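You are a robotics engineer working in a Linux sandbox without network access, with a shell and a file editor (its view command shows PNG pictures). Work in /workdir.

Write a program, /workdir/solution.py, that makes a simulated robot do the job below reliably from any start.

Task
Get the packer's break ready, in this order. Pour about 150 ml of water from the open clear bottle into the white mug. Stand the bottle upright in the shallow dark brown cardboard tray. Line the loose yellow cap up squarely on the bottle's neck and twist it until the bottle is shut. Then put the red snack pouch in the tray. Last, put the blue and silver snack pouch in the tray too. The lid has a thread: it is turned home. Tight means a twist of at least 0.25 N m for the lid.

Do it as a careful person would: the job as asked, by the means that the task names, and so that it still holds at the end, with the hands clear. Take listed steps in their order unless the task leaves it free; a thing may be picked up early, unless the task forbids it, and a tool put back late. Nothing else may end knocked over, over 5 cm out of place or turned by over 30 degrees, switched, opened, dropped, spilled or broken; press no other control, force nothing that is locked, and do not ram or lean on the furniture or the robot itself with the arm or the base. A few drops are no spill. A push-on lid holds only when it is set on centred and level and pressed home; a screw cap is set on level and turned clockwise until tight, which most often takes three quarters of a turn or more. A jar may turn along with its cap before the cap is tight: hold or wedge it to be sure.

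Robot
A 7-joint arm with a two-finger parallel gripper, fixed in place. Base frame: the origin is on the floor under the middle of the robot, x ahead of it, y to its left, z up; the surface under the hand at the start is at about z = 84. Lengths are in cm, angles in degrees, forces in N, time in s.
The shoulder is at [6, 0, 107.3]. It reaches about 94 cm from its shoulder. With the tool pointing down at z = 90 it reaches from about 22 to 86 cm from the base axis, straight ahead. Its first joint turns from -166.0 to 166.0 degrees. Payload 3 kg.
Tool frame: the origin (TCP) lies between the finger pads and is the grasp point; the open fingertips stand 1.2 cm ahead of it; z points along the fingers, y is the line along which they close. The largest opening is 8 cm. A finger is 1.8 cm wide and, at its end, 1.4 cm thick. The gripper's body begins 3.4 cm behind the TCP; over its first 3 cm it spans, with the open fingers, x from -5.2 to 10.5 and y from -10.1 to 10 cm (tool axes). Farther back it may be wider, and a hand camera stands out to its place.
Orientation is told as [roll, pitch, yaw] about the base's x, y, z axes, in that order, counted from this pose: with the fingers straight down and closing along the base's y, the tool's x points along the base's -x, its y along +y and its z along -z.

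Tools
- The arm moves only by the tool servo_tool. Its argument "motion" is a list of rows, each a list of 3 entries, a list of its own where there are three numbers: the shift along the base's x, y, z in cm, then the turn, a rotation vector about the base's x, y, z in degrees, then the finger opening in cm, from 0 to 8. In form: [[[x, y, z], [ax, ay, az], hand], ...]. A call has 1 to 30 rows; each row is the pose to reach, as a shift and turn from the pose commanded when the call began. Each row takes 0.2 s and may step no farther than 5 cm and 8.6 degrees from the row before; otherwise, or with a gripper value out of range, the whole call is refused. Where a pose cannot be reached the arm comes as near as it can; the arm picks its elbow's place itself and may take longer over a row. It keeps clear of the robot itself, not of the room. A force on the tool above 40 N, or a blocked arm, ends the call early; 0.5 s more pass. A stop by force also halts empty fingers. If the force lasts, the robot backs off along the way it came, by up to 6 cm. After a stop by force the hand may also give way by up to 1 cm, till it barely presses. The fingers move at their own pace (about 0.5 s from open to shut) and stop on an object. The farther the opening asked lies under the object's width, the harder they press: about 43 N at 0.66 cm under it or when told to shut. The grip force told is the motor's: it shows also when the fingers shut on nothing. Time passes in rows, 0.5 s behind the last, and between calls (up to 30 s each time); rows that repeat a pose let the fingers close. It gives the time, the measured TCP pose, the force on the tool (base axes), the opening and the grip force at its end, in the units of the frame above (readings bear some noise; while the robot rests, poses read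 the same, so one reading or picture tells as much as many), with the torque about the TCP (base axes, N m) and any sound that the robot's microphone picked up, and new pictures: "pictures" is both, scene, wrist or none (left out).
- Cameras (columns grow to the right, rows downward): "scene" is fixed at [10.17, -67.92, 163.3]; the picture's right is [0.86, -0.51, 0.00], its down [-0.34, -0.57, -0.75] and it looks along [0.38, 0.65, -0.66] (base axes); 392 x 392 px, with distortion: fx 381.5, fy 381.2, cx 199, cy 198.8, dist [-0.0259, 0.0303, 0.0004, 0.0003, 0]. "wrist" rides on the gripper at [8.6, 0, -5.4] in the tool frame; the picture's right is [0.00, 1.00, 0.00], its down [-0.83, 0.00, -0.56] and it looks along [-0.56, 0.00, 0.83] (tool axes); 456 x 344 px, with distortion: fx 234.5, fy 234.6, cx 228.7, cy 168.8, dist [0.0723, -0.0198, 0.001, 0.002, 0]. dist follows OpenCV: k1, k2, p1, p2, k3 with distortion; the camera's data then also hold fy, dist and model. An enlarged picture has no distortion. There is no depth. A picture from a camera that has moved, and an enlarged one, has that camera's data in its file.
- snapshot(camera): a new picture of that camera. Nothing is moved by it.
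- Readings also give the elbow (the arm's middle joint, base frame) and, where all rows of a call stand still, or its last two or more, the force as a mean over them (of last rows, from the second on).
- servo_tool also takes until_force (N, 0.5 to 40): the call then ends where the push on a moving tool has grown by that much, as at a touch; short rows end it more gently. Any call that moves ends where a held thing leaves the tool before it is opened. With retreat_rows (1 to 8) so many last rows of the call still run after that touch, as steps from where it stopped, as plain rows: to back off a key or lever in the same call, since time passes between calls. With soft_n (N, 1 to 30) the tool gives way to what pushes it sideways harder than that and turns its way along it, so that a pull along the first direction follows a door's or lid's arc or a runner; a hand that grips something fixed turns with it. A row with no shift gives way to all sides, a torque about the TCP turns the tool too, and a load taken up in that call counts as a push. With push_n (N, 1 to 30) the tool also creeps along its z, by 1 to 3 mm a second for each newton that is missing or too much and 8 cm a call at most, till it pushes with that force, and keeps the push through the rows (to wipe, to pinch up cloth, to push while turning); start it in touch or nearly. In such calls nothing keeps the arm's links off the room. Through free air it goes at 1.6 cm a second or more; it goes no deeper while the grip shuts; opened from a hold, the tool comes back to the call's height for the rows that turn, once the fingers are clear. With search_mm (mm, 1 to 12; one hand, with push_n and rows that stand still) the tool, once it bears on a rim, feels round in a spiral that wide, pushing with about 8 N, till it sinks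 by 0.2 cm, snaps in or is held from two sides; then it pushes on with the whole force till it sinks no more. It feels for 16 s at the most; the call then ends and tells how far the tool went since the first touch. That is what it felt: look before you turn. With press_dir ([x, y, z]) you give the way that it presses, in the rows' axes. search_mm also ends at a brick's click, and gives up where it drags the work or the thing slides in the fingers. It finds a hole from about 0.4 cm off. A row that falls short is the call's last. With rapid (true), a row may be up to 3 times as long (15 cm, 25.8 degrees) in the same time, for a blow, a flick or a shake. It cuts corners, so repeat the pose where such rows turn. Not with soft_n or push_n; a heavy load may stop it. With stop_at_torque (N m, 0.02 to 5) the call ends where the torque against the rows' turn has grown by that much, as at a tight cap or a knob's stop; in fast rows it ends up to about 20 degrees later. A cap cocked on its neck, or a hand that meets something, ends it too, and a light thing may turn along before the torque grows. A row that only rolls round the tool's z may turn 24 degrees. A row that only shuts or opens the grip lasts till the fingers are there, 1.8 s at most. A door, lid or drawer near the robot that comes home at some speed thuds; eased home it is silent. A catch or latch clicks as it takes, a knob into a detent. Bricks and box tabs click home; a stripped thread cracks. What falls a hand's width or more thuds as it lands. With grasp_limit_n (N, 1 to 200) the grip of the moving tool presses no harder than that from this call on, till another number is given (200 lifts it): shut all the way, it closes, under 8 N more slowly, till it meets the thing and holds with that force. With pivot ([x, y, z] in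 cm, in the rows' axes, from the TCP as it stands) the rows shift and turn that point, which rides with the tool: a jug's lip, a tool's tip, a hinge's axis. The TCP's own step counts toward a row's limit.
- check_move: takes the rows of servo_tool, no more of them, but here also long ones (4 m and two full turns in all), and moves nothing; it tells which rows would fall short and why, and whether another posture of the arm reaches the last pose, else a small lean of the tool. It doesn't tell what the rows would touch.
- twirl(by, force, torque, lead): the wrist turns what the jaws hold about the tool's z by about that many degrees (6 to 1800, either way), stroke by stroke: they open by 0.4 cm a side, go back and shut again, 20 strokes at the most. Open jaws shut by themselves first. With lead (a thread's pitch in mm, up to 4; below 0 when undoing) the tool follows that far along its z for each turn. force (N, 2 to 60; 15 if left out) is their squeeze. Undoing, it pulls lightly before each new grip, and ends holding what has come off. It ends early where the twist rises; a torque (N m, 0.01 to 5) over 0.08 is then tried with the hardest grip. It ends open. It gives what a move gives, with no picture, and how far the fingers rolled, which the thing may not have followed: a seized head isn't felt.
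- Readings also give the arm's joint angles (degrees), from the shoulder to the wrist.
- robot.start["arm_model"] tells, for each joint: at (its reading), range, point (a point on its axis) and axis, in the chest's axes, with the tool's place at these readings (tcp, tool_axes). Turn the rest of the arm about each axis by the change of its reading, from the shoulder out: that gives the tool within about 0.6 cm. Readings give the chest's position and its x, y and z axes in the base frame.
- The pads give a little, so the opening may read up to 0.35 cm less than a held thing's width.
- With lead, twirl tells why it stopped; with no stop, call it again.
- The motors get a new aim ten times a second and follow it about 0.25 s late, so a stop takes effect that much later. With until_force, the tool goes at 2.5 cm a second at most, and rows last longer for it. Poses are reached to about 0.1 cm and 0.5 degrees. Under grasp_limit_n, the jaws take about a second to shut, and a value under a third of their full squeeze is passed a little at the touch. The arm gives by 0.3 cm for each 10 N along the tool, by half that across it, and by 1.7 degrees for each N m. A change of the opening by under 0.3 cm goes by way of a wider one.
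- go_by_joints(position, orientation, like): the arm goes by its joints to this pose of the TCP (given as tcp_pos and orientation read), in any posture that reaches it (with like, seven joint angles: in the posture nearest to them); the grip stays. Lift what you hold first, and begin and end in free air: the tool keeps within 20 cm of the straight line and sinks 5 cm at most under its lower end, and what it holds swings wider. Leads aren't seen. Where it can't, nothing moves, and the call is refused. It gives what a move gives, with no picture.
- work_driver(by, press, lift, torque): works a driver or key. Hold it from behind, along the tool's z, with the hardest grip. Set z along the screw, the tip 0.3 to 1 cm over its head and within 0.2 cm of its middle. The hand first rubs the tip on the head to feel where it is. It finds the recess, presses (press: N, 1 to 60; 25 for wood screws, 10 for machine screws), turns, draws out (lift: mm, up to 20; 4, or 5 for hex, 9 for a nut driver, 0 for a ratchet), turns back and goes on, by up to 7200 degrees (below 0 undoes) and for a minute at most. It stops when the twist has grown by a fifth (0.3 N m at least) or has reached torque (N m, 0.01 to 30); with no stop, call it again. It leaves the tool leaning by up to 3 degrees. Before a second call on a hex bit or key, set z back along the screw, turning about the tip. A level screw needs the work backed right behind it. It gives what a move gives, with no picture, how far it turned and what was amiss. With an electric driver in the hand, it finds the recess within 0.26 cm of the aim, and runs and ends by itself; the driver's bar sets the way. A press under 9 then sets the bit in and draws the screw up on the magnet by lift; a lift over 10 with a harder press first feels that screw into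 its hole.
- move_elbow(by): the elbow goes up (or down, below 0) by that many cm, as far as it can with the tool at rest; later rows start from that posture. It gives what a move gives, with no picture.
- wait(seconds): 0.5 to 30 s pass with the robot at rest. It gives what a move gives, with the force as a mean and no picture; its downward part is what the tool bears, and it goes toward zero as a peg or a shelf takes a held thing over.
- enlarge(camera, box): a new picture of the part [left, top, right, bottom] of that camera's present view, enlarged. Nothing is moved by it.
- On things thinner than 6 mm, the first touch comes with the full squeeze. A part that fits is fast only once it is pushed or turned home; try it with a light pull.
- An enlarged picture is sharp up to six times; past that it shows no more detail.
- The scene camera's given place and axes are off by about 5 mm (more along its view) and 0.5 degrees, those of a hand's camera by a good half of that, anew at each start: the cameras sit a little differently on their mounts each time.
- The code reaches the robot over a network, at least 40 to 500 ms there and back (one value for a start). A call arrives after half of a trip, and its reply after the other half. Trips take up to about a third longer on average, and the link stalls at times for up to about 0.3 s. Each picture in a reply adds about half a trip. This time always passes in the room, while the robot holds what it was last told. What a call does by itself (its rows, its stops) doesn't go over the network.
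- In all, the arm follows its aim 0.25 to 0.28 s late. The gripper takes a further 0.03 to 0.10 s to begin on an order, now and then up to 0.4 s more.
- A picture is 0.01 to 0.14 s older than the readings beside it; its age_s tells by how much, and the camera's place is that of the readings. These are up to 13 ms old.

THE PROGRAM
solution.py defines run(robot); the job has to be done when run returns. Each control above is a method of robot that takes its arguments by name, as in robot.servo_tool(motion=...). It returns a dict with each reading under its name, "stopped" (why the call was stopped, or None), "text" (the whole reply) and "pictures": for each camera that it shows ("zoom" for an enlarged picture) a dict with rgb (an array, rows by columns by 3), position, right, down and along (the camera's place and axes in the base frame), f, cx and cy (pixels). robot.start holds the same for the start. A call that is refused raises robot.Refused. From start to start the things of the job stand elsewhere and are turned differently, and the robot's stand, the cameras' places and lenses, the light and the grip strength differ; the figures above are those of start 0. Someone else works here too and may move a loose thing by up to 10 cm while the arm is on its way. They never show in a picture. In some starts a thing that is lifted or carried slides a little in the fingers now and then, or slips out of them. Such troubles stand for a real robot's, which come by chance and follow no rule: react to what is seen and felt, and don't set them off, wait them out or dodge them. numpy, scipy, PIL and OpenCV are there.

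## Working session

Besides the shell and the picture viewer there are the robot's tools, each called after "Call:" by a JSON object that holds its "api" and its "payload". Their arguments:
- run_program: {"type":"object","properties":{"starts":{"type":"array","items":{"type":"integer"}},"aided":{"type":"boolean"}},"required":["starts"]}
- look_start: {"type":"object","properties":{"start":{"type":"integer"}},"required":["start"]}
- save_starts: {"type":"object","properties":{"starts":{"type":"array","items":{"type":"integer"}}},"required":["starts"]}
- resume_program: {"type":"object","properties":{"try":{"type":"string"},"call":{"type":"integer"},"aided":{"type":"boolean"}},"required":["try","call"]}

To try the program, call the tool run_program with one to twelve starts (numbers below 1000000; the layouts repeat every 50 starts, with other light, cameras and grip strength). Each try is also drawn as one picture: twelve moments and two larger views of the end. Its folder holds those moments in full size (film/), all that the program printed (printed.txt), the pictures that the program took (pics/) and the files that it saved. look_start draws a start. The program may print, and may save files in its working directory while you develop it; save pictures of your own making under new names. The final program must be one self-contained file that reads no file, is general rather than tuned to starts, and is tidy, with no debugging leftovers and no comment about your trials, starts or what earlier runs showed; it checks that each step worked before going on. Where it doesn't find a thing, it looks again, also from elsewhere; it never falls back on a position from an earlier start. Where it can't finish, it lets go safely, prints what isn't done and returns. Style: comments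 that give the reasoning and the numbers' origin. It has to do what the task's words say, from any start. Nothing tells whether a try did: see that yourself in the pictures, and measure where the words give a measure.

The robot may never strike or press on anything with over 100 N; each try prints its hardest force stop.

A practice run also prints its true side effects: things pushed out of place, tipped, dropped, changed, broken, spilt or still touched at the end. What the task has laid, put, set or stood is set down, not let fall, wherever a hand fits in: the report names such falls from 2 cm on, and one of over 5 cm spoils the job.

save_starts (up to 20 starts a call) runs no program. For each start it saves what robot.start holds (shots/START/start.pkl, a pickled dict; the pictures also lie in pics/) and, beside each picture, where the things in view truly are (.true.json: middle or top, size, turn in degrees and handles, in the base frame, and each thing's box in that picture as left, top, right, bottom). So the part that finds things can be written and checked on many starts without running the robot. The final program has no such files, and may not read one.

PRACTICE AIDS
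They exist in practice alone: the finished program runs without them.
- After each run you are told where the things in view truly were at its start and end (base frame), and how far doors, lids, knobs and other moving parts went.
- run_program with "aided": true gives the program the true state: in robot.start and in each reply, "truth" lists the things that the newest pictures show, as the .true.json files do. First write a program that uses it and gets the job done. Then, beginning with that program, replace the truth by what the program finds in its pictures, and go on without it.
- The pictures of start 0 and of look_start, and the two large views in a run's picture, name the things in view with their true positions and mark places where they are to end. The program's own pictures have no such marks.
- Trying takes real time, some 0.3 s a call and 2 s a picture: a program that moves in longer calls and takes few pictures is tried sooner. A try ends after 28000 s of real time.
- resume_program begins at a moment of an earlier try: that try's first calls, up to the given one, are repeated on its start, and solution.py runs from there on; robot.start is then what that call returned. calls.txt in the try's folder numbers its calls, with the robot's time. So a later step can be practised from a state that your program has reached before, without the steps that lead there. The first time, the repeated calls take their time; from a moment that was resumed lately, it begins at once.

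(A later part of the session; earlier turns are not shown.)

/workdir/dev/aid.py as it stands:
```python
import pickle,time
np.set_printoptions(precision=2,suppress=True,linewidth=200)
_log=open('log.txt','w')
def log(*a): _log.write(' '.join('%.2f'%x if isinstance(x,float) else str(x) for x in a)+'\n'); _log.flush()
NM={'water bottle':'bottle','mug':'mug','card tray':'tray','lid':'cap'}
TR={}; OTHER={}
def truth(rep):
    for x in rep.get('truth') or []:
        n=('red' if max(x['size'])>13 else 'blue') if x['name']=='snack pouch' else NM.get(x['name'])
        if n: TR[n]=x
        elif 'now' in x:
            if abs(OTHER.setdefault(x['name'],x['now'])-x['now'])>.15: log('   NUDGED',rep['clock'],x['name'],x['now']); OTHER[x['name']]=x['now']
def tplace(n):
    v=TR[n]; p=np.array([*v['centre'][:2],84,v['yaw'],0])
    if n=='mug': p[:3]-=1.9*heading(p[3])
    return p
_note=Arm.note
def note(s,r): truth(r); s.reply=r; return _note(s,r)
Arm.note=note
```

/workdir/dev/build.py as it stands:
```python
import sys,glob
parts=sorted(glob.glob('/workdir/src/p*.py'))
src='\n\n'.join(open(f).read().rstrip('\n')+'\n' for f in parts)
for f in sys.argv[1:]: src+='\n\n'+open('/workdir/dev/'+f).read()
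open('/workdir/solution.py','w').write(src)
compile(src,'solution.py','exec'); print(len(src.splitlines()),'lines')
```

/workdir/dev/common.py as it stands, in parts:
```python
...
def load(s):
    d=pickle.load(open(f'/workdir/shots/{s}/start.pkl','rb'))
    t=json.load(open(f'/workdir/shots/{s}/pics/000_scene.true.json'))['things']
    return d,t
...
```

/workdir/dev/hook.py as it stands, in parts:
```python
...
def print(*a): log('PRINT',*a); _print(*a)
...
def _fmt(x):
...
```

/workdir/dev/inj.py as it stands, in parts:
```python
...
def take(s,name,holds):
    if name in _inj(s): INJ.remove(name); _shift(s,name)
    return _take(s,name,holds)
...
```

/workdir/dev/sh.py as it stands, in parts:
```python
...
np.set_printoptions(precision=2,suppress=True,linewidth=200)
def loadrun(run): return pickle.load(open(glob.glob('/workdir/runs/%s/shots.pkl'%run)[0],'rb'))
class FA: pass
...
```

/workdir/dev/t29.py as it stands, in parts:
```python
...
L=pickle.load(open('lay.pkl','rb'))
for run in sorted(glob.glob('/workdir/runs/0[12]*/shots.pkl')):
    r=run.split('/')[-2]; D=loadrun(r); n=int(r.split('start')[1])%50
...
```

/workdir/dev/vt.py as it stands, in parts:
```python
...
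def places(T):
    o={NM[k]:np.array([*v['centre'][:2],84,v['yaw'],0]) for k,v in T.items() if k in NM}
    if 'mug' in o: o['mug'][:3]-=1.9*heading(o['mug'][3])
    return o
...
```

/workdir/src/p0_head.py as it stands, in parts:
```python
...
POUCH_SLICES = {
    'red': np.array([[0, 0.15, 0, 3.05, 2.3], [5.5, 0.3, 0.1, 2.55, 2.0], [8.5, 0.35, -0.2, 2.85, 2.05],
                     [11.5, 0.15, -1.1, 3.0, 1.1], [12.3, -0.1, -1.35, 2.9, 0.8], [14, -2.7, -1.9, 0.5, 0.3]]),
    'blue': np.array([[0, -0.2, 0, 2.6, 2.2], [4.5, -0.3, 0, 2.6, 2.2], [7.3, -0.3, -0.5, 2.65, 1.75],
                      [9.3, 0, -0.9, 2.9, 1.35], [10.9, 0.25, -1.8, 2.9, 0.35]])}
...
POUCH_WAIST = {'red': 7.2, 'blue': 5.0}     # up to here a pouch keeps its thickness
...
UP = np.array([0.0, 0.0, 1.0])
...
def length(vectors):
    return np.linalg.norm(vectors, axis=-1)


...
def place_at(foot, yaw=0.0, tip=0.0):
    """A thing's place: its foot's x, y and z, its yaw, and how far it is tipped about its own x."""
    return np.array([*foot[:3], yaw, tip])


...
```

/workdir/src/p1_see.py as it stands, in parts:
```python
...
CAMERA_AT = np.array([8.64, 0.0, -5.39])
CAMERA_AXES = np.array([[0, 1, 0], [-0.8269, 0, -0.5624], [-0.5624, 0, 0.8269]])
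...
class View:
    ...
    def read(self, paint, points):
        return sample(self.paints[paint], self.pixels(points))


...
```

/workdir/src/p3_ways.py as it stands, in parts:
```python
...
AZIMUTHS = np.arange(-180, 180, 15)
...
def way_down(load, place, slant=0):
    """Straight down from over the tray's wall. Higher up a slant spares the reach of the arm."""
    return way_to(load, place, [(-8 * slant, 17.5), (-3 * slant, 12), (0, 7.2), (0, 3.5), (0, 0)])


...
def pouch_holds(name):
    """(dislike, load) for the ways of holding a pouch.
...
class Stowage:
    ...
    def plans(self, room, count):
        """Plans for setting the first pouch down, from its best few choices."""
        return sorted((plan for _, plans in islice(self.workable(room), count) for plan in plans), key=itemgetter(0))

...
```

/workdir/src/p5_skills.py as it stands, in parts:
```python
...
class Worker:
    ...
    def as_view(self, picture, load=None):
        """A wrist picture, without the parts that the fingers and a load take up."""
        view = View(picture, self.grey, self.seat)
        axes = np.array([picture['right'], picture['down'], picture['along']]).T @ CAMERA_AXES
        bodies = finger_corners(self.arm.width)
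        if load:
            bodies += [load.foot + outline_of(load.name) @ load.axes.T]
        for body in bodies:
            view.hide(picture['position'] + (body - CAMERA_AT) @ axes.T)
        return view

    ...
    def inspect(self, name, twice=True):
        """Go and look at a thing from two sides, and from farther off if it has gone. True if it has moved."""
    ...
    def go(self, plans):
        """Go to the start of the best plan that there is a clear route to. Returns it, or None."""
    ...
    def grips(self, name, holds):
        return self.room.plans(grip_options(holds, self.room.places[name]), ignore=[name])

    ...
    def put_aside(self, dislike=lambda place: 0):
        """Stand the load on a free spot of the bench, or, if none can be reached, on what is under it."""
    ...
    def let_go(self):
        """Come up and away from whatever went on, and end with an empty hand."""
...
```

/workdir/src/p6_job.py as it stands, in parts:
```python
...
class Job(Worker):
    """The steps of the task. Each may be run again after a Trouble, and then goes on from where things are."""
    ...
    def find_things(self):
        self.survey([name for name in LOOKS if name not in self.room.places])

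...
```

Call:
{"api": "run_program", "payload": {"starts": [202,204,205,211,214,217], "aided": true}}

```text
start 202: the program ran to its end; ended at 803 s after 406 calls; force stops 0; side effects: none; picture: runs/025_start202/film.png
truly, at the start (base frame, cm): water bottle middle [50.1, 25.3, 94.6], turned 155.0 degrees; mug middle [44.2, 12.3, 88.7], turned 177.0 degrees; card tray inside top [67.5, 49.6, 84.4], turned 150.0 degrees; snack pouch middle [52.7, 61.1, 91.1], turned 101.0 degrees; card tray middle [67.5, 49.6, 86.7], turned 150.0 degrees; snack pouch middle [61.6, -6.4, 89.5], turned -70.0 degrees; small carton front flap middle [75.1, 13.6, 99.5], turned to 104.0 degrees (shut 0.0, open 110.0); small carton left flap middle [73.4, 24.9, 99.0], turned to 108.0 degrees (shut 0.0, open 110.0)
truly, at the end (base frame, cm): water bottle middle [71.8, 44.0, 95.0], turned 155.0 degrees; mug middle [44.2, 12.3, 88.7], turned 177.0 degrees; card tray inside top [67.5, 49.4, 84.4], turned 150.0 degrees; snack pouch middle [66.6, 50.0, 91.4], turned 61.0 degrees; card tray middle [67.5, 49.4, 86.7], turned 150.0 degrees; snack pouch middle [60.8, 49.4, 89.9], turned -83.0 degrees; lid middle [71.8, 44.0, 105.4], turned 31.0 degrees; small carton left flap middle [73.4, 24.9, 99.0], turned to 108.0 degrees (shut 0.0, open 110.0)
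truly, parts that move: small carton front flap turns from 0 (shut) to 110 (open) degrees: 104 at the start, 104 to 104 on the way, 104 at the end; small carton left flap turns from 0 (shut) to 110 (open) degrees: 108 at the start, 108 to 108 on the way, 108 at the end; small carton back flap turns from 0 (shut) to 110 (open) degrees: 102 at the start, 102 to 102 on the way, 102 at the end; small carton right flap turns from 0 (shut) to 110 (open) degrees: 98 at the start, 98 to 98 on the way, 98 at the end; huge carton right flap turns from 0 (shut) to 150 (open) degrees: 241 at the start, 241 to 241 on the way, 241 at the end; wide carton right flap turns from 0 (shut) to 150 (open) degrees: 226.2 at the start, 226.2 to 226.2 on the way, 226.2 at the end; ochre carton right flap turns from 0 (shut) to 150 (open) degrees: 217.2 at the start, 217.2 to 217.2 on the way, 217.2 at the end; ctrl key slides from 0 (shut) to 3 (open) mm: -0 at the start, -0 to -0 on the way, -0 at the end
Trouble: the red is never where it was seen
The break is ready.

start 204: the program ran to its end; ended at 858 s after 386 calls; force stops 0; side effects: snack was dropped, not set down; snack pouch was let fall 17 cm into its place; picture: runs/025_start204/film.png
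truly, at the start (base frame, cm): water bottle middle [25.6, 40.7, 94.6], turned -105.0 degrees; mug middle [44.2, 33.8, 88.7], turned 52.0 degrees; card tray inside top [56.9, 53.6, 84.4], turned 37.0 degrees; snack pouch middle [37.1, 65.9, 91.1], turned 104.0 degrees; card tray middle [56.9, 53.6, 86.7], turned 37.0 degrees; snack pouch middle [54.6, 29.7, 89.5], turned 15.0 degrees; lid middle [22.6, 50.9, 84.6], turned -45.0 degrees
truly, at the end (base frame, cm): water bottle middle [62.7, 54.8, 95.0], turned -110.0 degrees; mug middle [44.2, 33.8, 88.7], turned 52.0 degrees; card tray inside top [56.6, 53.0, 84.4], turned 38.0 degrees; snack pouch middle [63.3, 46.8, 89.8], turned -112.0 degrees; card tray middle [56.6, 53.0, 86.7], turned 38.0 degrees; snack pouch middle [54.6, 29.7, 89.5], turned 15.0 degrees; lid middle [62.7, 54.8, 105.4], turned 75.0 degrees; small carton left flap middle [73.4, 32.0, 99.0], turned to 108.0 degrees (shut 0.0, open 110.0); small carton front flap middle [75.1, 20.6, 99.5], turned to 104.0 degrees (shut 0.0, open 110.0); small carton back flap middle [84.6, 30.2, 99.5], turned to 102.0 degrees (shut 0.0, open 110.0); small carton middle [79.9, 25.5, 90.2], turned -45.0 degrees; small carton right flap middle [86.1, 19.3, 99.1], turned to 98.0 degrees (shut 0.0, open 110.0)
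truly, parts that move: small carton left flap turns from 0 (shut) to 110 (open) degrees: 108 at the start, 108 to 108 on the way, 108 at the end; ochre carton right flap turns from 0 (shut) to 150 (open) degrees: 217.2 at the start, 217.2 to 217.2 on the way, 217.2 at the end; wide carton right flap turns from 0 (shut) to 150 (open) degrees: 226.2 at the start, 226.2 to 226.2 on the way, 226.2 at the end; huge carton right flap turns from 0 (shut) to 150 (open) degrees: 241 at the start, 241 to 241 on the way, 241 at the end; large carton right flap turns from 0 (shut) to 150 (open) degrees: 214.3 at the start, 214.3 to 214.3 on the way, 214.3 at the end; tall carton right flap turns from 0 (shut) to 150 (open) degrees: 213.3 at the start, 213.3 to 213.3 on the way, 213.3 at the end; small carton front flap turns from 0 (shut) to 110 (open) degrees: 104 at the start, 104 to 104 on the way, 104 at the end; small carton back flap turns from 0 (shut) to 110 (open) degrees: 102 at the start, 102 to 102 on the way, 102 at the end
Trouble: the red is not in the fingers
Trouble: no clear way to the red
Trouble: no clear way to the red
Trouble: no clear way to the red
Trouble: no clear way to the red
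Not done: putting the red pouch in the tray, putting the blue pouch in the tray

start 205: the program ran to its end; ended at 639 s after 305 calls; force stops 0; side effects: none; picture: runs/025_start205/film.png
truly, at the start (base frame, cm): water bottle middle [28.0, 32.5, 94.6], turned 127.0 degrees; mug middle [56.3, 28.9, 88.7], turned 65.0 degrees; card tray inside top [48.8, 46.9, 84.4], turned -134.0 degrees; snack pouch middle [58.5, 65.1, 91.1], turned 75.0 degrees; card tray middle [48.8, 46.9, 86.7], turned -134.0 degrees; snack pouch middle [36.6, 28.4, 89.5], turned 1.0 degrees; lid middle [22.6, 43.8, 84.6], turned -45.0 degrees
truly, at the end (base frame, cm): water bottle middle [42.4, 44.2, 95.0], turned 148.0 degrees; mug middle [56.3, 28.9, 88.7], turned 65.0 degrees; card tray inside top [48.7, 47.0, 84.4], turned -135.0 degrees; snack pouch middle [53.1, 48.1, 91.4], turned -137.0 degrees; card tray middle [48.7, 47.0, 86.7], turned -135.0 degrees; snack pouch middle [49.9, 53.2, 89.9], turned -151.0 degrees; lid middle [42.4, 44.2, 105.4], turned 114.0 degrees; small carton left flap middle [73.4, 24.9, 99.0], turned to 108.0 degrees (shut 0.0, open 110.0); small carton back flap middle [84.6, 23.2, 99.5], turned to 102.0 degrees (shut 0.0, open 110.0); small carton middle [79.9, 18.4, 90.2], turned -45.0 degrees; small carton right flap middle [86.1, 12.3, 99.1], turned to 98.0 degrees (shut 0.0, open 110.0)
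truly, parts that move: small carton front flap turns from 0 (shut) to 110 (open) degrees: 104 at the start, 104 to 104 on the way, 104 at the end; small carton left flap turns from 0 (shut) to 110 (open) degrees: 108 at the start, 108 to 108 on the way, 108 at the end; small carton back flap turns from 0 (shut) to 110 (open) degrees: 102 at the start, 102 to 102 on the way, 102 at the end; ochre carton right flap turns from 0 (shut) to 150 (open) degrees: 217.2 at the start, 217.2 to 217.2 on the way, 217.2 at the end; wide carton right flap turns from 0 (shut) to 150 (open) degrees: 226.2 at the start, 226.2 to 226.2 on the way, 226.2 at the end; huge carton right flap turns from 0 (shut) to 150 (open) degrees: 241 at the start, 241 to 241 on the way, 241 at the end; large carton right flap turns from 0 (shut) to 150 (open) degrees: 214.3 at the start, 214.3 to 214.3 on the way, 214.3 at the end; tall carton right flap turns from 0 (shut) to 150 (open) degrees: 213.3 at the start, 213.3 to 213.3 on the way, 213.3 at the end
The break is ready.

start 211: the program ran to its end; ended at 783 s after 394 calls; force stops 0; side effects: none; picture: runs/025_start211/film.png
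truly, at the start (base frame, cm): water bottle middle [33.4, 33.4, 94.6], turned 176.0 degrees; mug middle [49.4, 23.1, 88.7], turned 9.0 degrees; card tray inside top [66.2, 55.7, 84.4], turned -26.0 degrees; snack pouch middle [47.3, 55.0, 91.1], turned -29.0 degrees; card tray middle [66.2, 55.7, 86.7], turned -26.0 degrees; snack pouch middle [59.5, -4.2, 89.5], turned -167.0 degrees; small carton front flap middle [71.6, 10.1, 99.5], turned to 104.0 degrees (shut 0.0, open 110.0); small carton left flap middle [69.8, 21.4, 99.0], turned to 108.0 degrees (shut 0.0, open 110.0); small carton right flap middle [82.5, 8.7, 99.1], turned to 98.0 degrees (shut 0.0, open 110.0); small carton back flap middle [81.1, 19.6, 99.5], turned to 102.0 degrees (shut 0.0, open 110.0)
truly, at the end (base frame, cm): water bottle middle [61.3, 61.4, 95.0], turned -44.0 degrees; mug middle [49.4, 23.1, 88.7], turned 9.0 degrees; card tray inside top [65.8, 56.0, 84.4], turned -27.0 degrees; snack pouch middle [66.5, 55.4, 91.4], turned 19.0 degrees; card tray middle [65.8, 56.0, 86.7], turned -27.0 degrees; snack pouch middle [69.7, 50.6, 89.9], turned 23.0 degrees; lid middle [61.3, 61.4, 105.4], turned -177.0 degrees; small carton left flap middle [69.8, 21.4, 99.0], turned to 108.0 degrees (shut 0.0, open 110.0); small carton back flap middle [81.1, 19.6, 99.5], turned to 102.0 degrees (shut 0.0, open 110.0); small carton front flap middle [71.6, 10.1, 99.5], turned to 104.0 degrees (shut 0.0, open 110.0); small carton middle [76.4, 14.9, 90.2], turned -45.0 degrees; ctrl key middle [93.3, 43.6, 85.7], slid to -0.0 (shut 0.0, open 0.3); small carton right flap middle [82.5, 8.7, 99.1], turned to 98.0 degrees (shut 0.0, open 110.0); shift key middle [95.2, 44.4, 85.7], slid to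 -0.0 (shut 0.0, open 0.3)
truly, parts that move: small carton front flap turns from 0 (shut) to 110 (open) degrees: 104 at the start, 104 to 104 on the way, 104 at the end; small carton left flap turns from 0 (shut) to 110 (open) degrees: 108 at the start, 108 to 108 on the way, 108 at the end; small carton right flap turns from 0 (shut) to 110 (open) degrees: 98 at the start, 98 to 98 on the way, 98 at the end; small carton back flap turns from 0 (shut) to 110 (open) degrees: 102 at the start, 102 to 102 on the way, 102 at the end; ctrl key slides from 0 (shut) to 3 (open) mm: -0 at the start, -0 to -0 on the way, -0 at the end; shift key slides from 0 (shut) to 3 (open) mm: -0 at the start, -0 to -0 on the way, -0 at the end; alt key slides from 0 (shut) to 3 (open) mm: -0 at the start, -0 to -0 on the way, -0 at the end; caps key slides from 0 (shut) to 3 (open) mm: -0 at the start, -0 to -0 on the way, -0 at the end
Trouble: the pouch did not come down on the floor of the tray
The break is ready.

start 214: the program ran to its end; ended at 624 s after 329 calls; force stops 0; side effects: none; picture: runs/025_start214/film.png
truly, at the start (base frame, cm): water bottle middle [28.6, 29.3, 94.6], turned -68.0 degrees; mug middle [52.5, 9.8, 88.7], turned -141.0 degrees; card tray inside top [52.7, 68.7, 84.4], turned -37.0 degrees; snack pouch middle [35.1, 64.6, 91.1], turned 102.0 degrees; card tray middle [52.7, 68.7, 86.7], turned -37.0 degrees; snack pouch middle [66.1, -0.1, 89.5], turned -33.0 degrees; small carton front flap middle [71.6, 17.1, 99.5], turned to 104.0 degrees (shut 0.0, open 110.0); small carton left flap middle [69.9, 28.4, 99.0], turned to 108.0 degrees (shut 0.0, open 110.0); small carton right flap middle [82.5, 15.8, 99.1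], turned to 98.0 degrees (shut 0.0, open 110.0)
truly, at the end (base frame, cm): water bottle middle [56.2, 62.6, 95.0], turned 38.0 degrees; mug middle [52.5, 9.8, 88.7], turned -141.0 degrees; card tray inside top [52.8, 68.5, 84.4], turned -37.0 degrees; snack pouch middle [50.0, 74.5, 91.4], turned 98.0 degrees; card tray middle [52.8, 68.5, 86.7], turned -37.0 degrees; snack pouch middle [46.0, 69.8, 89.9], turned -62.0 degrees; lid middle [56.2, 62.6, 105.4], turned 118.0 degrees; huge carton right flap middle [28.0, 94.0, 97.5], turned to 241.0 degrees (shut 0.0, open 150.0); wide carton right flap middle [28.2, 95.6, 104.0], turned to 226.2 degrees (shut 0.0, open 150.0)
truly, parts that move: small carton front flap turns from 0 (shut) to 110 (open) degrees: 104 at the start, 104 to 104 on the way, 104 at the end; small carton left flap turns from 0 (shut) to 110 (open) degrees: 108 at the start, 108 to 108 on the way, 108 at the end; small carton right flap turns from 0 (shut) to 110 (open) degrees: 98 at the start, 98 to 98 on the way, 98 at the end; small carton back flap turns from 0 (shut) to 110 (open) degrees: 102 at the start, 102 to 102 on the way, 102 at the end; ochre carton right flap turns from 0 (shut) to 150 (open) degrees: 217.2 at the start, 217.2 to 217.2 on the way, 217.2 at the end; wide carton right flap turns from 0 (shut) to 150 (open) degrees: 226.2 at the start, 226.2 to 226.2 on the way, 226.2 at the end; huge carton right flap turns from 0 (shut) to 150 (open) degrees: 241 at the start, 241 to 241 on the way, 241 at the end; ctrl key slides from 0 (shut) to 3 (open) mm: -0 at the start, -0 to -0 on the way, -0 at the end
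The break is ready.

start 217: the program ran to its end; ended at 1281 s after 901 calls; force stops 1, the hardest at 40 N; side effects: snack on the floor; snack was dropped, not set down; picture: runs/025_start217/film.png
truly, at the start (base frame, cm): water bottle middle [33.0, 33.3, 94.6], turned 96.0 degrees; mug middle [62.8, 16.0, 88.7], turned 42.0 degrees; card tray inside top [66.9, 42.5, 84.4], turned -99.0 degrees; snack pouch middle [35.0, 53.0, 91.1], turned 54.0 degrees; card tray middle [66.9, 42.5, 86.7], turned -99.0 degrees; snack pouch middle [49.9, 7.5, 89.5], turned 170.0 degrees
truly, at the end (base frame, cm): water bottle middle [69.3, 35.7, 95.0], turned -127.0 degrees; mug middle [62.8, 16.0, 88.7], turned 42.0 degrees; card tray inside top [67.9, 42.3, 84.4], turned -102.0 degrees; snack pouch middle [68.3, 43.5, 91.4], turned -147.0 degrees; card tray middle [67.9, 42.3, 86.7], turned -102.0 degrees; snack pouch middle [31.2, -19.3, 1.9], turned -24.0 degrees
truly, parts that move: small carton front flap turns from 0 (shut) to 110 (open) degrees: 104 at the start, 104 to 104 on the way, 104 at the end; small carton left flap turns from 0 (shut) to 110 (open) degrees: 108 at the start, 108 to 108 on the way, 108 at the end; small carton right flap turns from 0 (shut) to 110 (open) degrees: 98 at the start, 98 to 98 on the way, 98 at the end; small carton back flap turns from 0 (shut) to 110 (open) degrees: 102 at the start, 102 to 102 on the way, 102 at the end; scanner trigger slides from 0 (shut) to 4 (open) mm: -0 at the start, -0 to -0 on the way, -0 at the end; ctrl key slides from 0 (shut) to 3 (open) mm: -0 at the start, -0 to -0 on the way, -0 at the end; alt key slides from 0 (shut) to 3 (open) mm: -0 at the start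, -0 to -0 on the way, -0 at the end; shift key slides from 0 (shut) to 3 (open) mm: -0 at the start, -0 to -0 on the way, -0 at the end
Trouble: the held thing left the tool; the commanded pose is now the measured one
Trouble: the held thing left the tool; the commanded pose is now the measured one
Trouble: nowhere to be seen: blue
Trouble: nowhere to be seen: blue
Trouble: nowhere to be seen: blue
Not done: putting the blue pouch in the tray
```

```bash
cd /workdir; grep -h "^INJ" runs/025*/log.txt; python3 dev/lg.py 025 | cut -c1-175
```

```text
INJ {'blue', 'red'}
INJ {'bottle', 'tray'}
INJ {'blue', 'red'}
INJ {'bottle', 'tray'}
INJ {'tray', 'bottle'}
INJ {'bottle', 'tray'}
== 025_start202
 min bot 0.73#14 mug 0.56#19 tra 0.62#29 cap 0.64#73 red 0.67#49 blu 0.58#94 sbot 0.80#17 scap 0.53#79 sred 0.38#67 sblu 0.77#90
 weights [4.15, 3.28, 2.73] ml 145 | sq ['21'] | costs 0.1 0.6 0.6 8.2 0.5 2.2 9.1 9.1 9.1 9.1 9.1 8.7 7.1 8.4 8.2 7.1 | seat tries 1
 rel0 227 [292, 2, 70, 109, 123, 124]
    SHORT-INJECT red [1.41 2.94 0. 6.29 0. ]
   <0.68 #47> 493 still_there(red) -> False [ 54.05 63.95 84. 109.09 0. ] ERR 1.35 2.85 8 
   <red 0.67 #49> 500 inspect(red) -> True [ 52.79 61.09 84. 101.45 0. ] ERR 0.09 -0.01 0 cpu4
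   <0.43 #52> 514 still_there(red) -> False [52.85 61.16 84. 99.27 0. ] ERR 0.15 0.06 -1 
   <0.43 #57> 535 still_there(red) -> False [ 52.75 61. 84. 103.21 0. ] ERR 0.05 -0.10 2 
   <0.41 #62> 557 still_there(red) -> False [ 52.75 60.98 84. 102.76 0. ] ERR 0.05 -0.12 1 
   <0.38 #67> 579 still_there(red) -> False [52.77 61.18 84. 99.71 0. ] ERR 0.07 0.08 -1 
   PRINT Trouble: the red is never where it was seen
    SHORT-INJECT blue [ 0.39 -3. 0. -8.29 0. ]
   <0.85 #86> 726 still_there(blue) -> False [ 61.92 -9.46 84. 283.4 0. ] ERR 0.32 -3.06 -6 
   <blu 0.74 #88> 736 inspect(blue) -> True [ 61.47 -6.48 84. 292.21 0. ] ERR -0.13 -0.08 2 cpu5
== 025_start204
 min bot 0.73#14 mug 0.65#24 tra 0.62#89 cap 0.62#65 red 0.44#67 blu 0.76#14 sbot 0.02#15 scap 0.62#54 sred 0.45#61
 weights [4.12, 3.22, 2.74, 2.53] ml 162 | sq ['26'] | costs 0.3 0.3 0.5 0.5 9.7 7.1 0.4 0.5 8.4 9.5 | seat tries 1
 rel0 277 [9, 103, 151, 175]
    SHORT-INJECT bottle [ 2.83 -4.69 0. 10.49 0. ]
   <0.02 #15> 90 still_there(bottle) -> False [28.28 36.11 84. 10.49 0. ] ERR 2.68 -4.59 0 
    107 inspect(bottle) -> True [25.54 40.77 84. 0. 0. ] ERR -0.06 0.07 0 
    SHORT-INJECT tray [ 5.32 5.39 0. -5.92 0. ]
    335 inspect(tray) -> True [56.67 53.24 84. 38.83 0. ] ERR -0.23 -0.36 1 
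    STOP 641.40 [ 56.58 52.92 112.99] stopped in row 1: the held thing left the tool; the commanded pose is now the measured one
   PRINT Trouble: the red is not in the fingers
   <red 0.52 #69> 677 inspect(red) -> True [ 69.2 42.83 86.3 48.22 -90. ] ERR 5.90 -3.97 160 tilt58 cpu4
    677 inspect(red) -> True [ 69.2 42.83 86.3 48.22 -90. ] ERR 5.90 -3.97 160 tilt58 cpu7
    696 go([0]) -> None 
   <red 0.50 #71> 702 inspect(red) -> False [ 69.35 43.42 86.3 235.63 90. ] ERR 6.05 -3.38 -12 tilt58 cpu3
   PRINT Trouble: no clear way to the red
   <red 0.53 #77> 728 inspect(red) -> False [ 69.46 43.39 86.3 235.81 90. ] ERR 6.16 -3.41 -12 tilt58 cpu3
    747 go([0]) -> None 
   <red 0.53 #79> 752 inspect(red) -> False [ 69.41 43.41 86.3 235.72 90. ] ERR 6.11 -3.39 -12 tilt58 cpu3
   PRINT Trouble: no clear way to the red
   <red 0.51 #85> 779 inspect(red) -> False [ 69.45 43.39 86.3 235.91 90. ] ERR 6.15 -3.41 -12 tilt58 
    796 go([0]) -> None 
   <red 0.51 #87> 801 inspect(red) -> False [ 69.32 43.43 86.3 235.72 90. ] ERR 6.02 -3.37 -12 tilt58 
   PRINT Trouble: no clear way to the red
   <red 0.51 #93> 827 inspect(red) -> False [ 69.41 43.41 86.3 235.69 90. ] ERR 6.11 -3.39 -12 tilt58 cpu3
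    847 go([0]) -> None 
   <red 0.52 #95> 852 inspect(red) -> False [ 69.42 43.41 86.3 235.69 90. ] ERR 6.12 -3.39 -12 tilt58 
   PRINT Trouble: no clear way to the red
   PRINT Not done: putting the red pouch in the tray, putting the blue pouch in the tray
== 025_start205
 min bot 0.69#14 mug 0.75#19 tra 0.62#66 cap 0.69#38 red 0.66#42 blu 0.52#64 sbot 0.78#16 scap 0.64#36 sred 0.35#48 sblu 0.77#56
 weights [4.16, 3.15, 2.86, 2.68] ml 151 | sq ['43'] | costs 0.3 2.0 6.2 0.5 0.3 15.0 12.2 11.1 10.7 10.4 7.4 | seat tries 1
 rel0 135 [235, 334, 19, 34]
    SHORT-INJECT red [1.41 2.94 0. 6.29 0. ]
   <0.73 #43> 476 still_there(red) -> False [59.81 68.05 84. 83.12 0. ] ERR 1.31 2.95 8 
   <red 0.67 #45> 482 inspect(red) -> True [58.19 65.28 84. 76.87 0. ] ERR -0.31 0.18 1 cpu3
    SHORT-INJECT blue [ 0.39 -3. 0. -8.29 0. ]
   <0.77 #56> 573 still_there(blue) -> False [37. 25.29 84. -3.01 0. ] ERR 0.40 -3.11 -4 
   <blu 0.65 #58> 578 inspect(blue) -> True [36.6 28.36 84. 1.35 0. ] ERR -0.00 -0.04 0 cpu5
   <blu 0.52 #64> 625 inspect(blue) -> True [ 49.64 52.78 84.4 199.91 0. ] ERR -0.26 -0.42 -9 cpu4
== 025_start211
 min bot 0.58#14 mug 0.67#24 tra 0.70#82 cap 0.56#70 red 0.53#58 blu 0.65#14 sbot -0.02#15 scap 0.54#56 sred 0.41#54 sblu 0.81#63
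 weights [4.11, 3.3, 2.78, 2.6] ml 154 | sq ['24'] | costs 0.2 0.2 0.6 8.8 7.9 0.4 2.0 7.9 6.6 9.5 8.7 0.0 9.0 8.6 | seat tries 3
 rel0 236 [304, 14, 83, 120, 134]
    SHORT-INJECT bottle [-4.41 2.62 0. -7.18 0. ]
   <-0.02 #15> 78 still_there(bottle) -> False [28.69 35.95 84. -7.18 0. ] ERR -4.71 2.55 0 
    93 inspect(bottle) -> True [33.31 33.36 84. 0. 0. ] ERR -0.09 -0.04 0 
    SHORT-INJECT tray [ 1.26 -5.23 0. 14.1 0. ]
    302 inspect(tray) -> True [ 65.67 56.2 84. -27.08 0. ] ERR -0.53 0.50 -1 
   ~~HALFHALF~HALFHALF~~ 336 go([43]) -> Plan(7.9 ((-1,1),105) q[ 66 51 -50 75 129 91 71]) 
   PRINT Trouble: the pouch did not come down on the floor of the tray
== 025_start214
 min bot 0.69#14 mug 0.69#24 tra 0.63#75 cap 0.70#48 red 0.65#14 blu 0.57#73 sbot 0.02#15 scap 0.63#61 sred 0.37#55 sblu 0.78#69
 weights [4.14, 3.37, 2.62] ml 155 | sq ['43'] | costs 0.5 0.3 0.6 9.0 8.5 0.4 2.2 15.9 15.9 11.4 8.0 7.4 | seat tries 1
 rel0 21 [90, 154, 220, 258, 280]
    SHORT-INJECT bottle [-4.41 2.62 0. -7.18 0. ]
   <0.02 #15> 80 still_there(bottle) -> False [24.19 31.86 84. -7.18 0. ] ERR -4.41 2.56 0 
    94 inspect(bottle) -> True [28.62 29.27 84. 0. 0. ] ERR 0.02 -0.03 0 
    SHORT-INJECT tray [-5.02 3.69 0. 11.1 0. ]
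    268 inspect(tray) -> True [ 52.89 68.6 84. -36.55 0. ] ERR 0.19 -0.10 0 
   <0.37 #55> 485 still_there(red) -> False [ 35.08 64.51 84. 101.77 0. ] ERR -0.02 -0.09 0 
== 025_start217
 min bot 0.52#14 mug 0.57#22 tra 0.69#27 cap 0.59#46 red 0.49#60 blu 0.07#147 sbot 0.10#15 scap 0.50#64 sred 0.40#62 sblu 0.79#88
 weights [4.11, 3.24, 2.77, 2.63] ml 151 | sq ['38'] | costs 0.6 0.2 0.7 6.1 6.7 0.6 1.7 8.5 8.5 8.5 7.9 11.8 9.4 | seat tries 1
 rel0 288 [358, 68, 137, 175, 185]
    SHORT-INJECT bottle [1.41 2.94 0. 6.29 0. ]
   <0.10 #15> 80 still_there(bottle) -> False [34.48 36.3 84. 6.29 0. ] ERR 1.48 3.00 0 
   <bot 0.94 #17> 87 inspect(bottle) -> True [32.97 33.34 84. 0. 0. ] ERR -0.03 0.04 0 
    SHORT-INJECT tray [ 0.39 -3. 0. -8.29 0. ]
    302 inspect(tray) -> True [67.24 42.09 84. 80.77 0. ] ERR 0.34 -0.41 0 
    STOP 376.60 [25.75 40.19 85.52] stopped in row 17: the force on the tool passed its limit at 40 N (the readings are from after the stop); the commanded pose is now the m
   <0.47 #53> 537 still_there(red) -> False [35.25 53.07 84. 49.76 0. ] ERR 0.25 0.07 -4 
   <0.50 #58> 556 still_there(red) -> False [35.31 52.94 84. 48.22 0. ] ERR 0.31 -0.06 -5 
   HALFHALF~~ 601 go([33]) -> Plan(7.9 (red:-90/55,[ 67.47 43.07 84.4 215.86 0. ],0) q[ 57 49 -17 49 -42 94 -80]) 
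    SOUND 663.80 heard thud
   PRINT Trouble: the held thing left the tool; the commanded pose is now the measured one
    709 inspect(blue) -> True [39.17 49.72 84. 30.49 0. ] ERR -0.03 0.02 -3 cpu9
   ~~ SOUND 752.00 heard thud
    SOUND 752.80 heard thud
   PRINT Trouble: the held thing left the tool; the commanded pose is now the measured one
   ~~~~~~~~~~~~~~<blu 0.07 #147>PRINT Trouble: nowhere to be seen: blue
   ~~~~~~~~~~~~~~<blu 0.09 #204>PRINT Trouble: nowhere to be seen: blue
   ~~~~~~~~~~~~~~<blu 0.09 #261>PRINT Trouble: nowhere to be seen: blue
   PRINT Not done: putting the blue pouch in the tray
```

```bash
cd /workdir; sed 's/  */ /g' runs/025_start217/log.txt | awk '/stow\(red/{f=1} f' | cut -c1-170 | head -40; echo; sed 's/  */ /g' runs/025_start204/log.txt | grep -B7 -A1 "STOP 641" | cut -c1-200;  echo; sed 's/  */ /g' runs/025_start211/log.txt | grep -B6 -A8 "Trouble" | cut -c1-200
```

```text
 624 stow(red,blue) -> None cpu50
~ 628 go([335]) -> Plan(0.2 None q[ 38 -8 -4 133 -48 81 -52]) 
<blu 0.71 #70> 630 inspect(blue) -> False [ 49.84 7.39 84. 168.37 0. ] ERR -0.06 -0.11 -1 cpu5
 630 make_room(<<run_path>.Stowage object at 0x7f57284a90f0>) -> None 
~ 647 go([75]) -> Plan(11.8 (blue:-90/20,0) q[ 70 -15 -46 124 -27 81 -44]) 
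<0.91 #71><0.77 #71> 648 still_there(blue) -> True [ 49.78 7.34 84. 167.08 0. ] ERR -0.12 -0.16 -2 
<0.94 #72><0.81 #72> 652 still_there(blue) -> True [ 49.78 7.34 84. 166.8 0. ] ERR -0.12 -0.16 -3 
<0.92 #73><0.82 #73> 654 still_there(blue) -> True [ 49.61 7.34 84. 162.17 0. ] ERR -0.29 -0.16 -7 
 660 take(blue,[15]) -> None w6.08 sq11 foot[49.6 7.47 95.83] blue[49.8, 7.5, 101.4] y170 t1 
 SOUND 663.80 heard thud
~ POSTURE 663.80 [ 56. 34. -18. 56. -10. 88. -100.] [ 55. 32. -17. 58. -11. 88. -98.] the held thing left the tool; the commanded pose is now the measured one
PRINT Trouble: the held thing left the tool; the commanded pose is now the measured one
~ 669 go([186]) -> Plan(4.0 None q[ 49 19 -5 101 -60 48 -83]) 
<tra 0.72 #75> 671 inspect(tray) -> False [68.03 42.1 84. 77.78 0. ] ERR 0.13 -0.20 0 
~ 674 go([200]) -> Plan(1.0 None q[ 48 16 -6 90 -51 66 -89]) 
<cap 0.61 #77> 676 inspect(bottle) -> False [69.44 35.61 84.4 0. 0. ] ERR 0.14 -0.09 0 
~ 679 go([113]) -> Plan(2.4 None q[ 39 33 5 81 -43 62 -88]) 
<red 0.61 #79> 681 inspect(red) -> False [ 68.33 43.42 84.4 212.49 0. ] ERR 0.03 -0.08 0 cpu3
~ 687 go([199]) -> Plan(0.0 None q[ 69 18 -22 105 -55 48 -80]) 
<blu 0.14 #81>~ 692 go([183]) -> Plan(0.1 None q[ 52 5 -5 110 -57 42 -97]) 
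<blu 0.10 #83>~ 699 go([88]) -> Plan(0.2 None q[ 37 10 19 89 -54 70 -95]) 
<blu 0.73 #85>~ 707 go([271]) -> Plan(0.5 None q[ 47 8 28 116 -59 71 -62]) 
<blu 0.79 #87> 709 inspect(blue) -> False [39.17 49.72 84. 30.49 0. ] ERR -0.03 0.02 -3 cpu4
 709 inspect(blue) -> True [39.17 49.72 84. 30.49 0. ] ERR -0.03 0.02 -3 cpu9
 709 make_room(<<run_path>.Stowage object at 0x7f572847a140>) -> None 
~~ POSTURE 728.70 [ 75. 0. -33. 119. 44. 61. 79.] [ 31. 0. 11. 119. 44. 61. 79.] None
 730 go([30]) -> Plan(9.4 (blue:-90/38,0) q[ 75 0 -33 119 44 61 79]) 
<0.79 #88><0.79 #88> 731 still_there(blue) -> True [39.17 49.72 84. 30.77 0. ] ERR -0.03 0.02 -3 
<0.86 #89><0.80 #89> 734 still_there(blue) -> True [39.17 49.75 84. 31.05 0. ] ERR -0.03 0.05 -2 
<0.95 #90><0.81 #90> 736 still_there(blue) -> True [39.17 49.79 84. 30.58 0. ] ERR -0.03 0.09 -3 
 743 take(blue,[6]) -> None w5.95 sq11 foot[39.07 49.84 95.94] blue[39.2, 49.8, 101.2] y33 t4 
~~ SOUND 752.00 heard thud
~ POSTURE 752.00 [ 50. 41. -72. 74. -14. 92. -90.] [ 8. 29. -55. 63. -10. 131. -52.] the held thing left the tool; the commanded pose is now the measured one
 SOUND 752.80 heard thud
PRINT Trouble: the held thing left the tool; the commanded pose is now the measured one
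~~ 761 go([181]) -> Plan(4.0 None q[ 44 20 0 100 -61 49 -83]) 
<tra 0.73 #92> 762 inspect(tray) -> False [68.03 42.02 84. 77.6 0. ] ERR 0.13 -0.28 0 
~ 767 go([188]) -> Plan(1.0 None q[ 45 17 -3 89 -52 66 -89]) 
<cap 0.60 #94> 769 inspect(bottle) -> False [69.33 35.47 84.4 0. 0. ] ERR 0.03 -0.23 0 
~ 772 go([114]) -> Plan(0.1 None q[ 55 26 -13 98 -58 43 -81]) 

 606 make_room(<<run_path>.Stowage object at 0x7fc7e13ba850>) -> None cpu45
~ 613 go([110]) -> Plan(9.5 (red:90/55,0) q[ 88 14 -13 103 -62 51 -82]) 
<0.67 #59><0.72 #59> 615 still_there(red) -> True [ 36.92 65.85 84. 107.17 0. ] ERR -0.18 -0.05 3 
<0.65 #60><0.69 #60> 619 still_there(red) -> True [ 36.84 65.92 84. 107.17 0. ] ERR -0.26 0.02 3 
<0.45 #61><0.59 #61> 621 still_there(red) -> True [ 36.8 65.98 84. 107.69 0. ] ERR -0.30 0.08 3 
 628 take(red,[30]) -> None w6.02 sq12 foot[36.71 66.08 95.9 ] red[37.0, 66.3, 103.0] y104 t0 
~ POSTURE 640.50 [ 70. 17. -22. 102. -60. 34. -92.] [ 67. 17. -19. 101. -61. 35. -91.] the held thing left the tool; the commanded pose is now the measured one
 STOP 641.40 [ 56.58 52.92 112.99] stopped in row 1: the held thing left the tool; the commanded pose is now the measured one
PRINT Trouble: the red is not in the fingers

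<0.88 #64><0.86 #64> 638 still_there(blue) -> True [ 59.13 -4.43 84. 187.6 0. ] ERR -0.37 -0.23 -5 
<0.94 #65><0.86 #65> 640 still_there(blue) -> True [ 59.14 -4.46 84. 187.41 0. ] ERR -0.36 -0.26 -5 
 646 take(blue,[11]) -> None w6.04 sq12 foot[59.06 -4.35 96. ] blue[59.2, -4.1, 101.5] y-166 t1 
~~~ 657 go([59]) -> Plan(8.7 (blue:-90/38,[69.65 50.66 84.4 17.55 0. ],0) q[ 45 56 -37 41 68 87 92]) 
<0.55 #66> 657 still_there(cap) -> True [ 61.18 61.43 104.71 0. 0. ] ERR -0.12 -0.07 0 
 661 set_down(10) -> 89.44 w6.03 sq11 foot[69.56 50.65 89.44] blue[69.5, 50.4, 95.0] y24 t0 
PRINT Trouble: the pouch did not come down on the floor of the tray
~~ 670 go([172]) -> Plan(0.0 30.00 q[-16 13 0 98 26 97 41]) 
 678 set_down(19.45) -> 83.96 w6.03 sq11 foot[59.22 -4.57 83.96] blue[59.2, -4.8, 89.6] y36 t0 
 682 put_aside(f) -> None 
 682 let_go() -> None 
~~~ 690 go([114]) -> Plan(4.4 None q[ 13 22 33 107 -121 21 -61]) 
<tra 0.74 #68> 692 inspect(tray) -> False [ 65.69 55.97 84. -26.87 0. ] ERR -0.11 -0.13 0 
~~ 698 go([97]) -> Plan(1.1 None q[ 50 24 4 82 -49 42 -113]) 
<cap 0.56 #70> 699 inspect(bottle) -> False [61.21 61.58 84.4 0. 0. ] ERR -0.09 0.08 0 
```

```bash
cd /workdir/dev; cat > t31.py <<'E'
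from sh import *
import re
for run in sorted(glob.glob('/workdir/runs/0[12]*/shots.pkl'))[6:]:
    r=run.split('/')[-2]; D=loadrun(r); o=[]; last=None
    for i,s in enumerate(D['shots']):
        if not s['load'] or s['load'][0] not in s['T'] or s['load'][0] in POUCH_SLICES: last=None; continue
        p=s['pic']; ax=np.array([p['right'],p['down'],p['along']]).T@CAMERA_AXES; tcp=p['position']-ax@CAMERA_AT
        c=(np.array(s['T'][s['load'][0]]['centre'])-tcp)@ax
        if length(c)<6 and (last is None or length(c-last)>.2): o.append('%s%s'%(s['load'][0][:3] if last is None else '>',c[[0,2]].round(1))); last=c
    t=open(run.replace('shots.pkl','log.txt')).read()
    for m in re.finditer(r'(take|set_down)\S+ -> \S+ w(\S+) sq(\d+) foot\[(.*?)\] (red|blue)\[(.*?)\] y\S+ t(\d+)',t):
        f=np.array(m.group(4).split(),float); c=np.array(m.group(6).split(','),float)
        o.append('%s%.1f/%s'%(m.group(5)[0] if m.group(1)=='take' else '>',c[2]-f[2]-(7.05 if m.group(5)=='red' else 5.5),m.group(7)))
    print(r[1:3],r[9:],' '.join(o))
E
python3 t31.py
```

```text
19 0 bot[-1.2  0.5] bot[-1.3  0.3] cap[-0.3  1.1]
19 10 bot[-1.4  0.5] cap[-0.4  0.9]
19 2 bot[-1.2  0.3] >[-1.7  0.3] cap[-0.4  0.9] r0.1/0 >-0.1/3 b0.0/0 >0.3/7 b0.0/0 >-0.1/4 b0.0/0 >0.2/4
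19 30 bot[-1.3  0.4] cap[-0.3  1. ] r0.1/0 >0.1/1 b-0.0/0 >0.0/0 b0.1/0 >0.0/1
21 13 bot[-1.4  0.5] cap[-0.8  1.5] cap[-0.6  1.3] r0.1/0 >0.1/0 b0.1/3 >0.1/3
21 15 bot[-1.4  0.2] cap[-0.2  1.1] r0.1/0 >0.1/0 b0.0/0 >0.1/0
21 25 bot[-1.3  1.1] cap[-0.5  0.9] r0.1/0 >0.1/0 b0.0/0 >0.0/1
21 7 bot[-2.1  0.6] >[-2.4  0.7] cap[-0.3  1.1] r-0.0/0 >0.0/0 b-0.1/2 >-0.0/2 b0.0/0 >0.1/0
22 1 bot[-1.5 -0.2] cap[-0.8  0.6] r0.0/0 >0.0/0 b0.1/1 >0.0/0
22 31 bot[-1.3  0.3] >[-1.7  0.4] cap[-0.5  0.9] r0.0/1 >0.1/0 b0.1/0 >0.1/0
22 8 bot[-1.4  0.2] cap[-0.4  0.9] r0.1/0 >0.0/1 b0.0/0 >0.0/0
22 9 bot[-1.3  0.4] cap[-0.2  1. ] r0.0/1 >0.1/1
23 109 bot[-1.3  0.4] cap[-0.4  1. ] r0.1/0 >0.1/1 r-0.0/0 >0.0/0 b0.0/0 >-0.0/1
23 119 bot[-1.4  0.3] cap[-0.4  0.8] r0.0/0 >0.0/0 r0.0/0 >-0.0/0 b-0.0/1 >0.0/1
23 121 bot[-1.3  0.3] cap[-0.4  0.9] r0.0/0 >0.1/0 b-0.1/2 >-0.1/2 b-0.0/0 >0.0/0
23 127 bot[-1.3  0.4] >[-1.5  0.3] cap[-0.4  1.1] cap[-0.3  1. ] r-0.0/1 >0.1/0 b0.0/0 b-5.4/86 >0.5/2
23 132 bot[-1.8  0.4] >[-1.7  0.6] cap[-0.3  0.9] r-0.0/1 >-0.0/0 b0.1/0 b-6.1/99 >-0.3/10
23 136 bot[-1.4  0.4] cap[-0.3  0.9] r0.0/0 >0.1/0 r-0.0/0 >0.1/0 b-0.0/1 >-0.0/1
25 202 bot[-1.3  0.2] >[-1.6  0.4] cap[-0.5  1.1] r-0.1/0 >0.1/0 b0.1/0 >0.4/7
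25 204 bot[-1.3  0.6] >[-1.7  0.6] >[-1.8  0.3] cap[-0.3  1. ] r0.0/0
25 205 bot[-1.2  0.5] >[-1.7  0.6] >[-1.7  0.9] cap[-0.3  0.9] r0.1/1 >0.0/0 b0.1/0 >-0.3/7
25 211 bot[-1.3  0.4] cap[-0.4  1. ] r0.0/0 >0.1/1 b0.0/1 >0.1/0 >0.1/0 b-0.0/0 >-0.0/1
25 214 bot[-1.2  0.4] >[-1.3  0.5] >[-1.3  0.6] cap[-0.3  1. ] r0.0/0 >0.1/0 b0.0/0 >0.0/1
25 217 bot[-1.4  0.4] cap[-0.2  1. ] r0.1/0 >-0.1/3 b0.1/1 b-0.2/4
```

```bash
cd /workdir/dev; cat > e_slip.py <<'E'
def inhand(job):
    n=job.load.name if job.load else CUR[0]; a=job.arm; c=(np.array(TR[n]['centre'])-a.tcp)@a.axes
    yaw=(TR[n]['yaw']-np.degrees(np.arctan2(a.axes[1,1],a.axes[0,1]))+90)%180-90
    return '%.0f:%s y%d t%d w%.2f f%.0f'%(a.reply['clock'],c.round(1),yaw,TR[n]['tilt'],a.width,a.squeeze)
CUR=[0]
def _run(robot):
    job=Job(robot); job.find_things(); room=job.room; home={n:room.places[n].copy() for n in POUCH_SLICES}
    for kind in ('seam','waist','seam','waist'):
      for name in ('blue','red'):
        CUR[0]=name
        if TR[name]['centre'][2]<80 or TR[name]['tilt']>20: continue
        holds=[h for h in pouch_holds(name) if (-(h[1].foot@h[1].axes)[2]>POUCH_WAIST[name]+.1)==(kind=='seam')]
        try:
            room.places[name]=tplace(name); job.still_there=lambda n:True
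            if not job.grips(name,holds): log('X',name,kind,'none'); continue
            job.inspect(name); room.places[name]=tplace(name)
            job.take(name,holds); log('X',name,kind,_fmt(job.load),inhand(job))
            for k in range(5):
                spot=(room.places['tray'] if k%2==0 else home[name])[:3]
                job.go(room.plans([(0,way_down(job.load,place_at(spot+5*UP,yaw))[1:],None) for yaw in AZIMUTHS],load=job.load)); log('X   ',inhand(job))
            job.put_aside(lambda p:length(p[:3]-home[name][:3])+abs((p[3]-home[name][3]+180)%360-180)/30)
        except (Trouble,robot.Refused) as e:
            log('X TROUBLE',str(e)[:40],inhand(job),job.arm.tcp); job.load=None
            with suppress(Trouble): job.let_go()
            room.places[name]=tplace(name)
E
cd ..; python3 dev/build.py aid.py hook.py e_slip.py
```

```text
1788 lines
```

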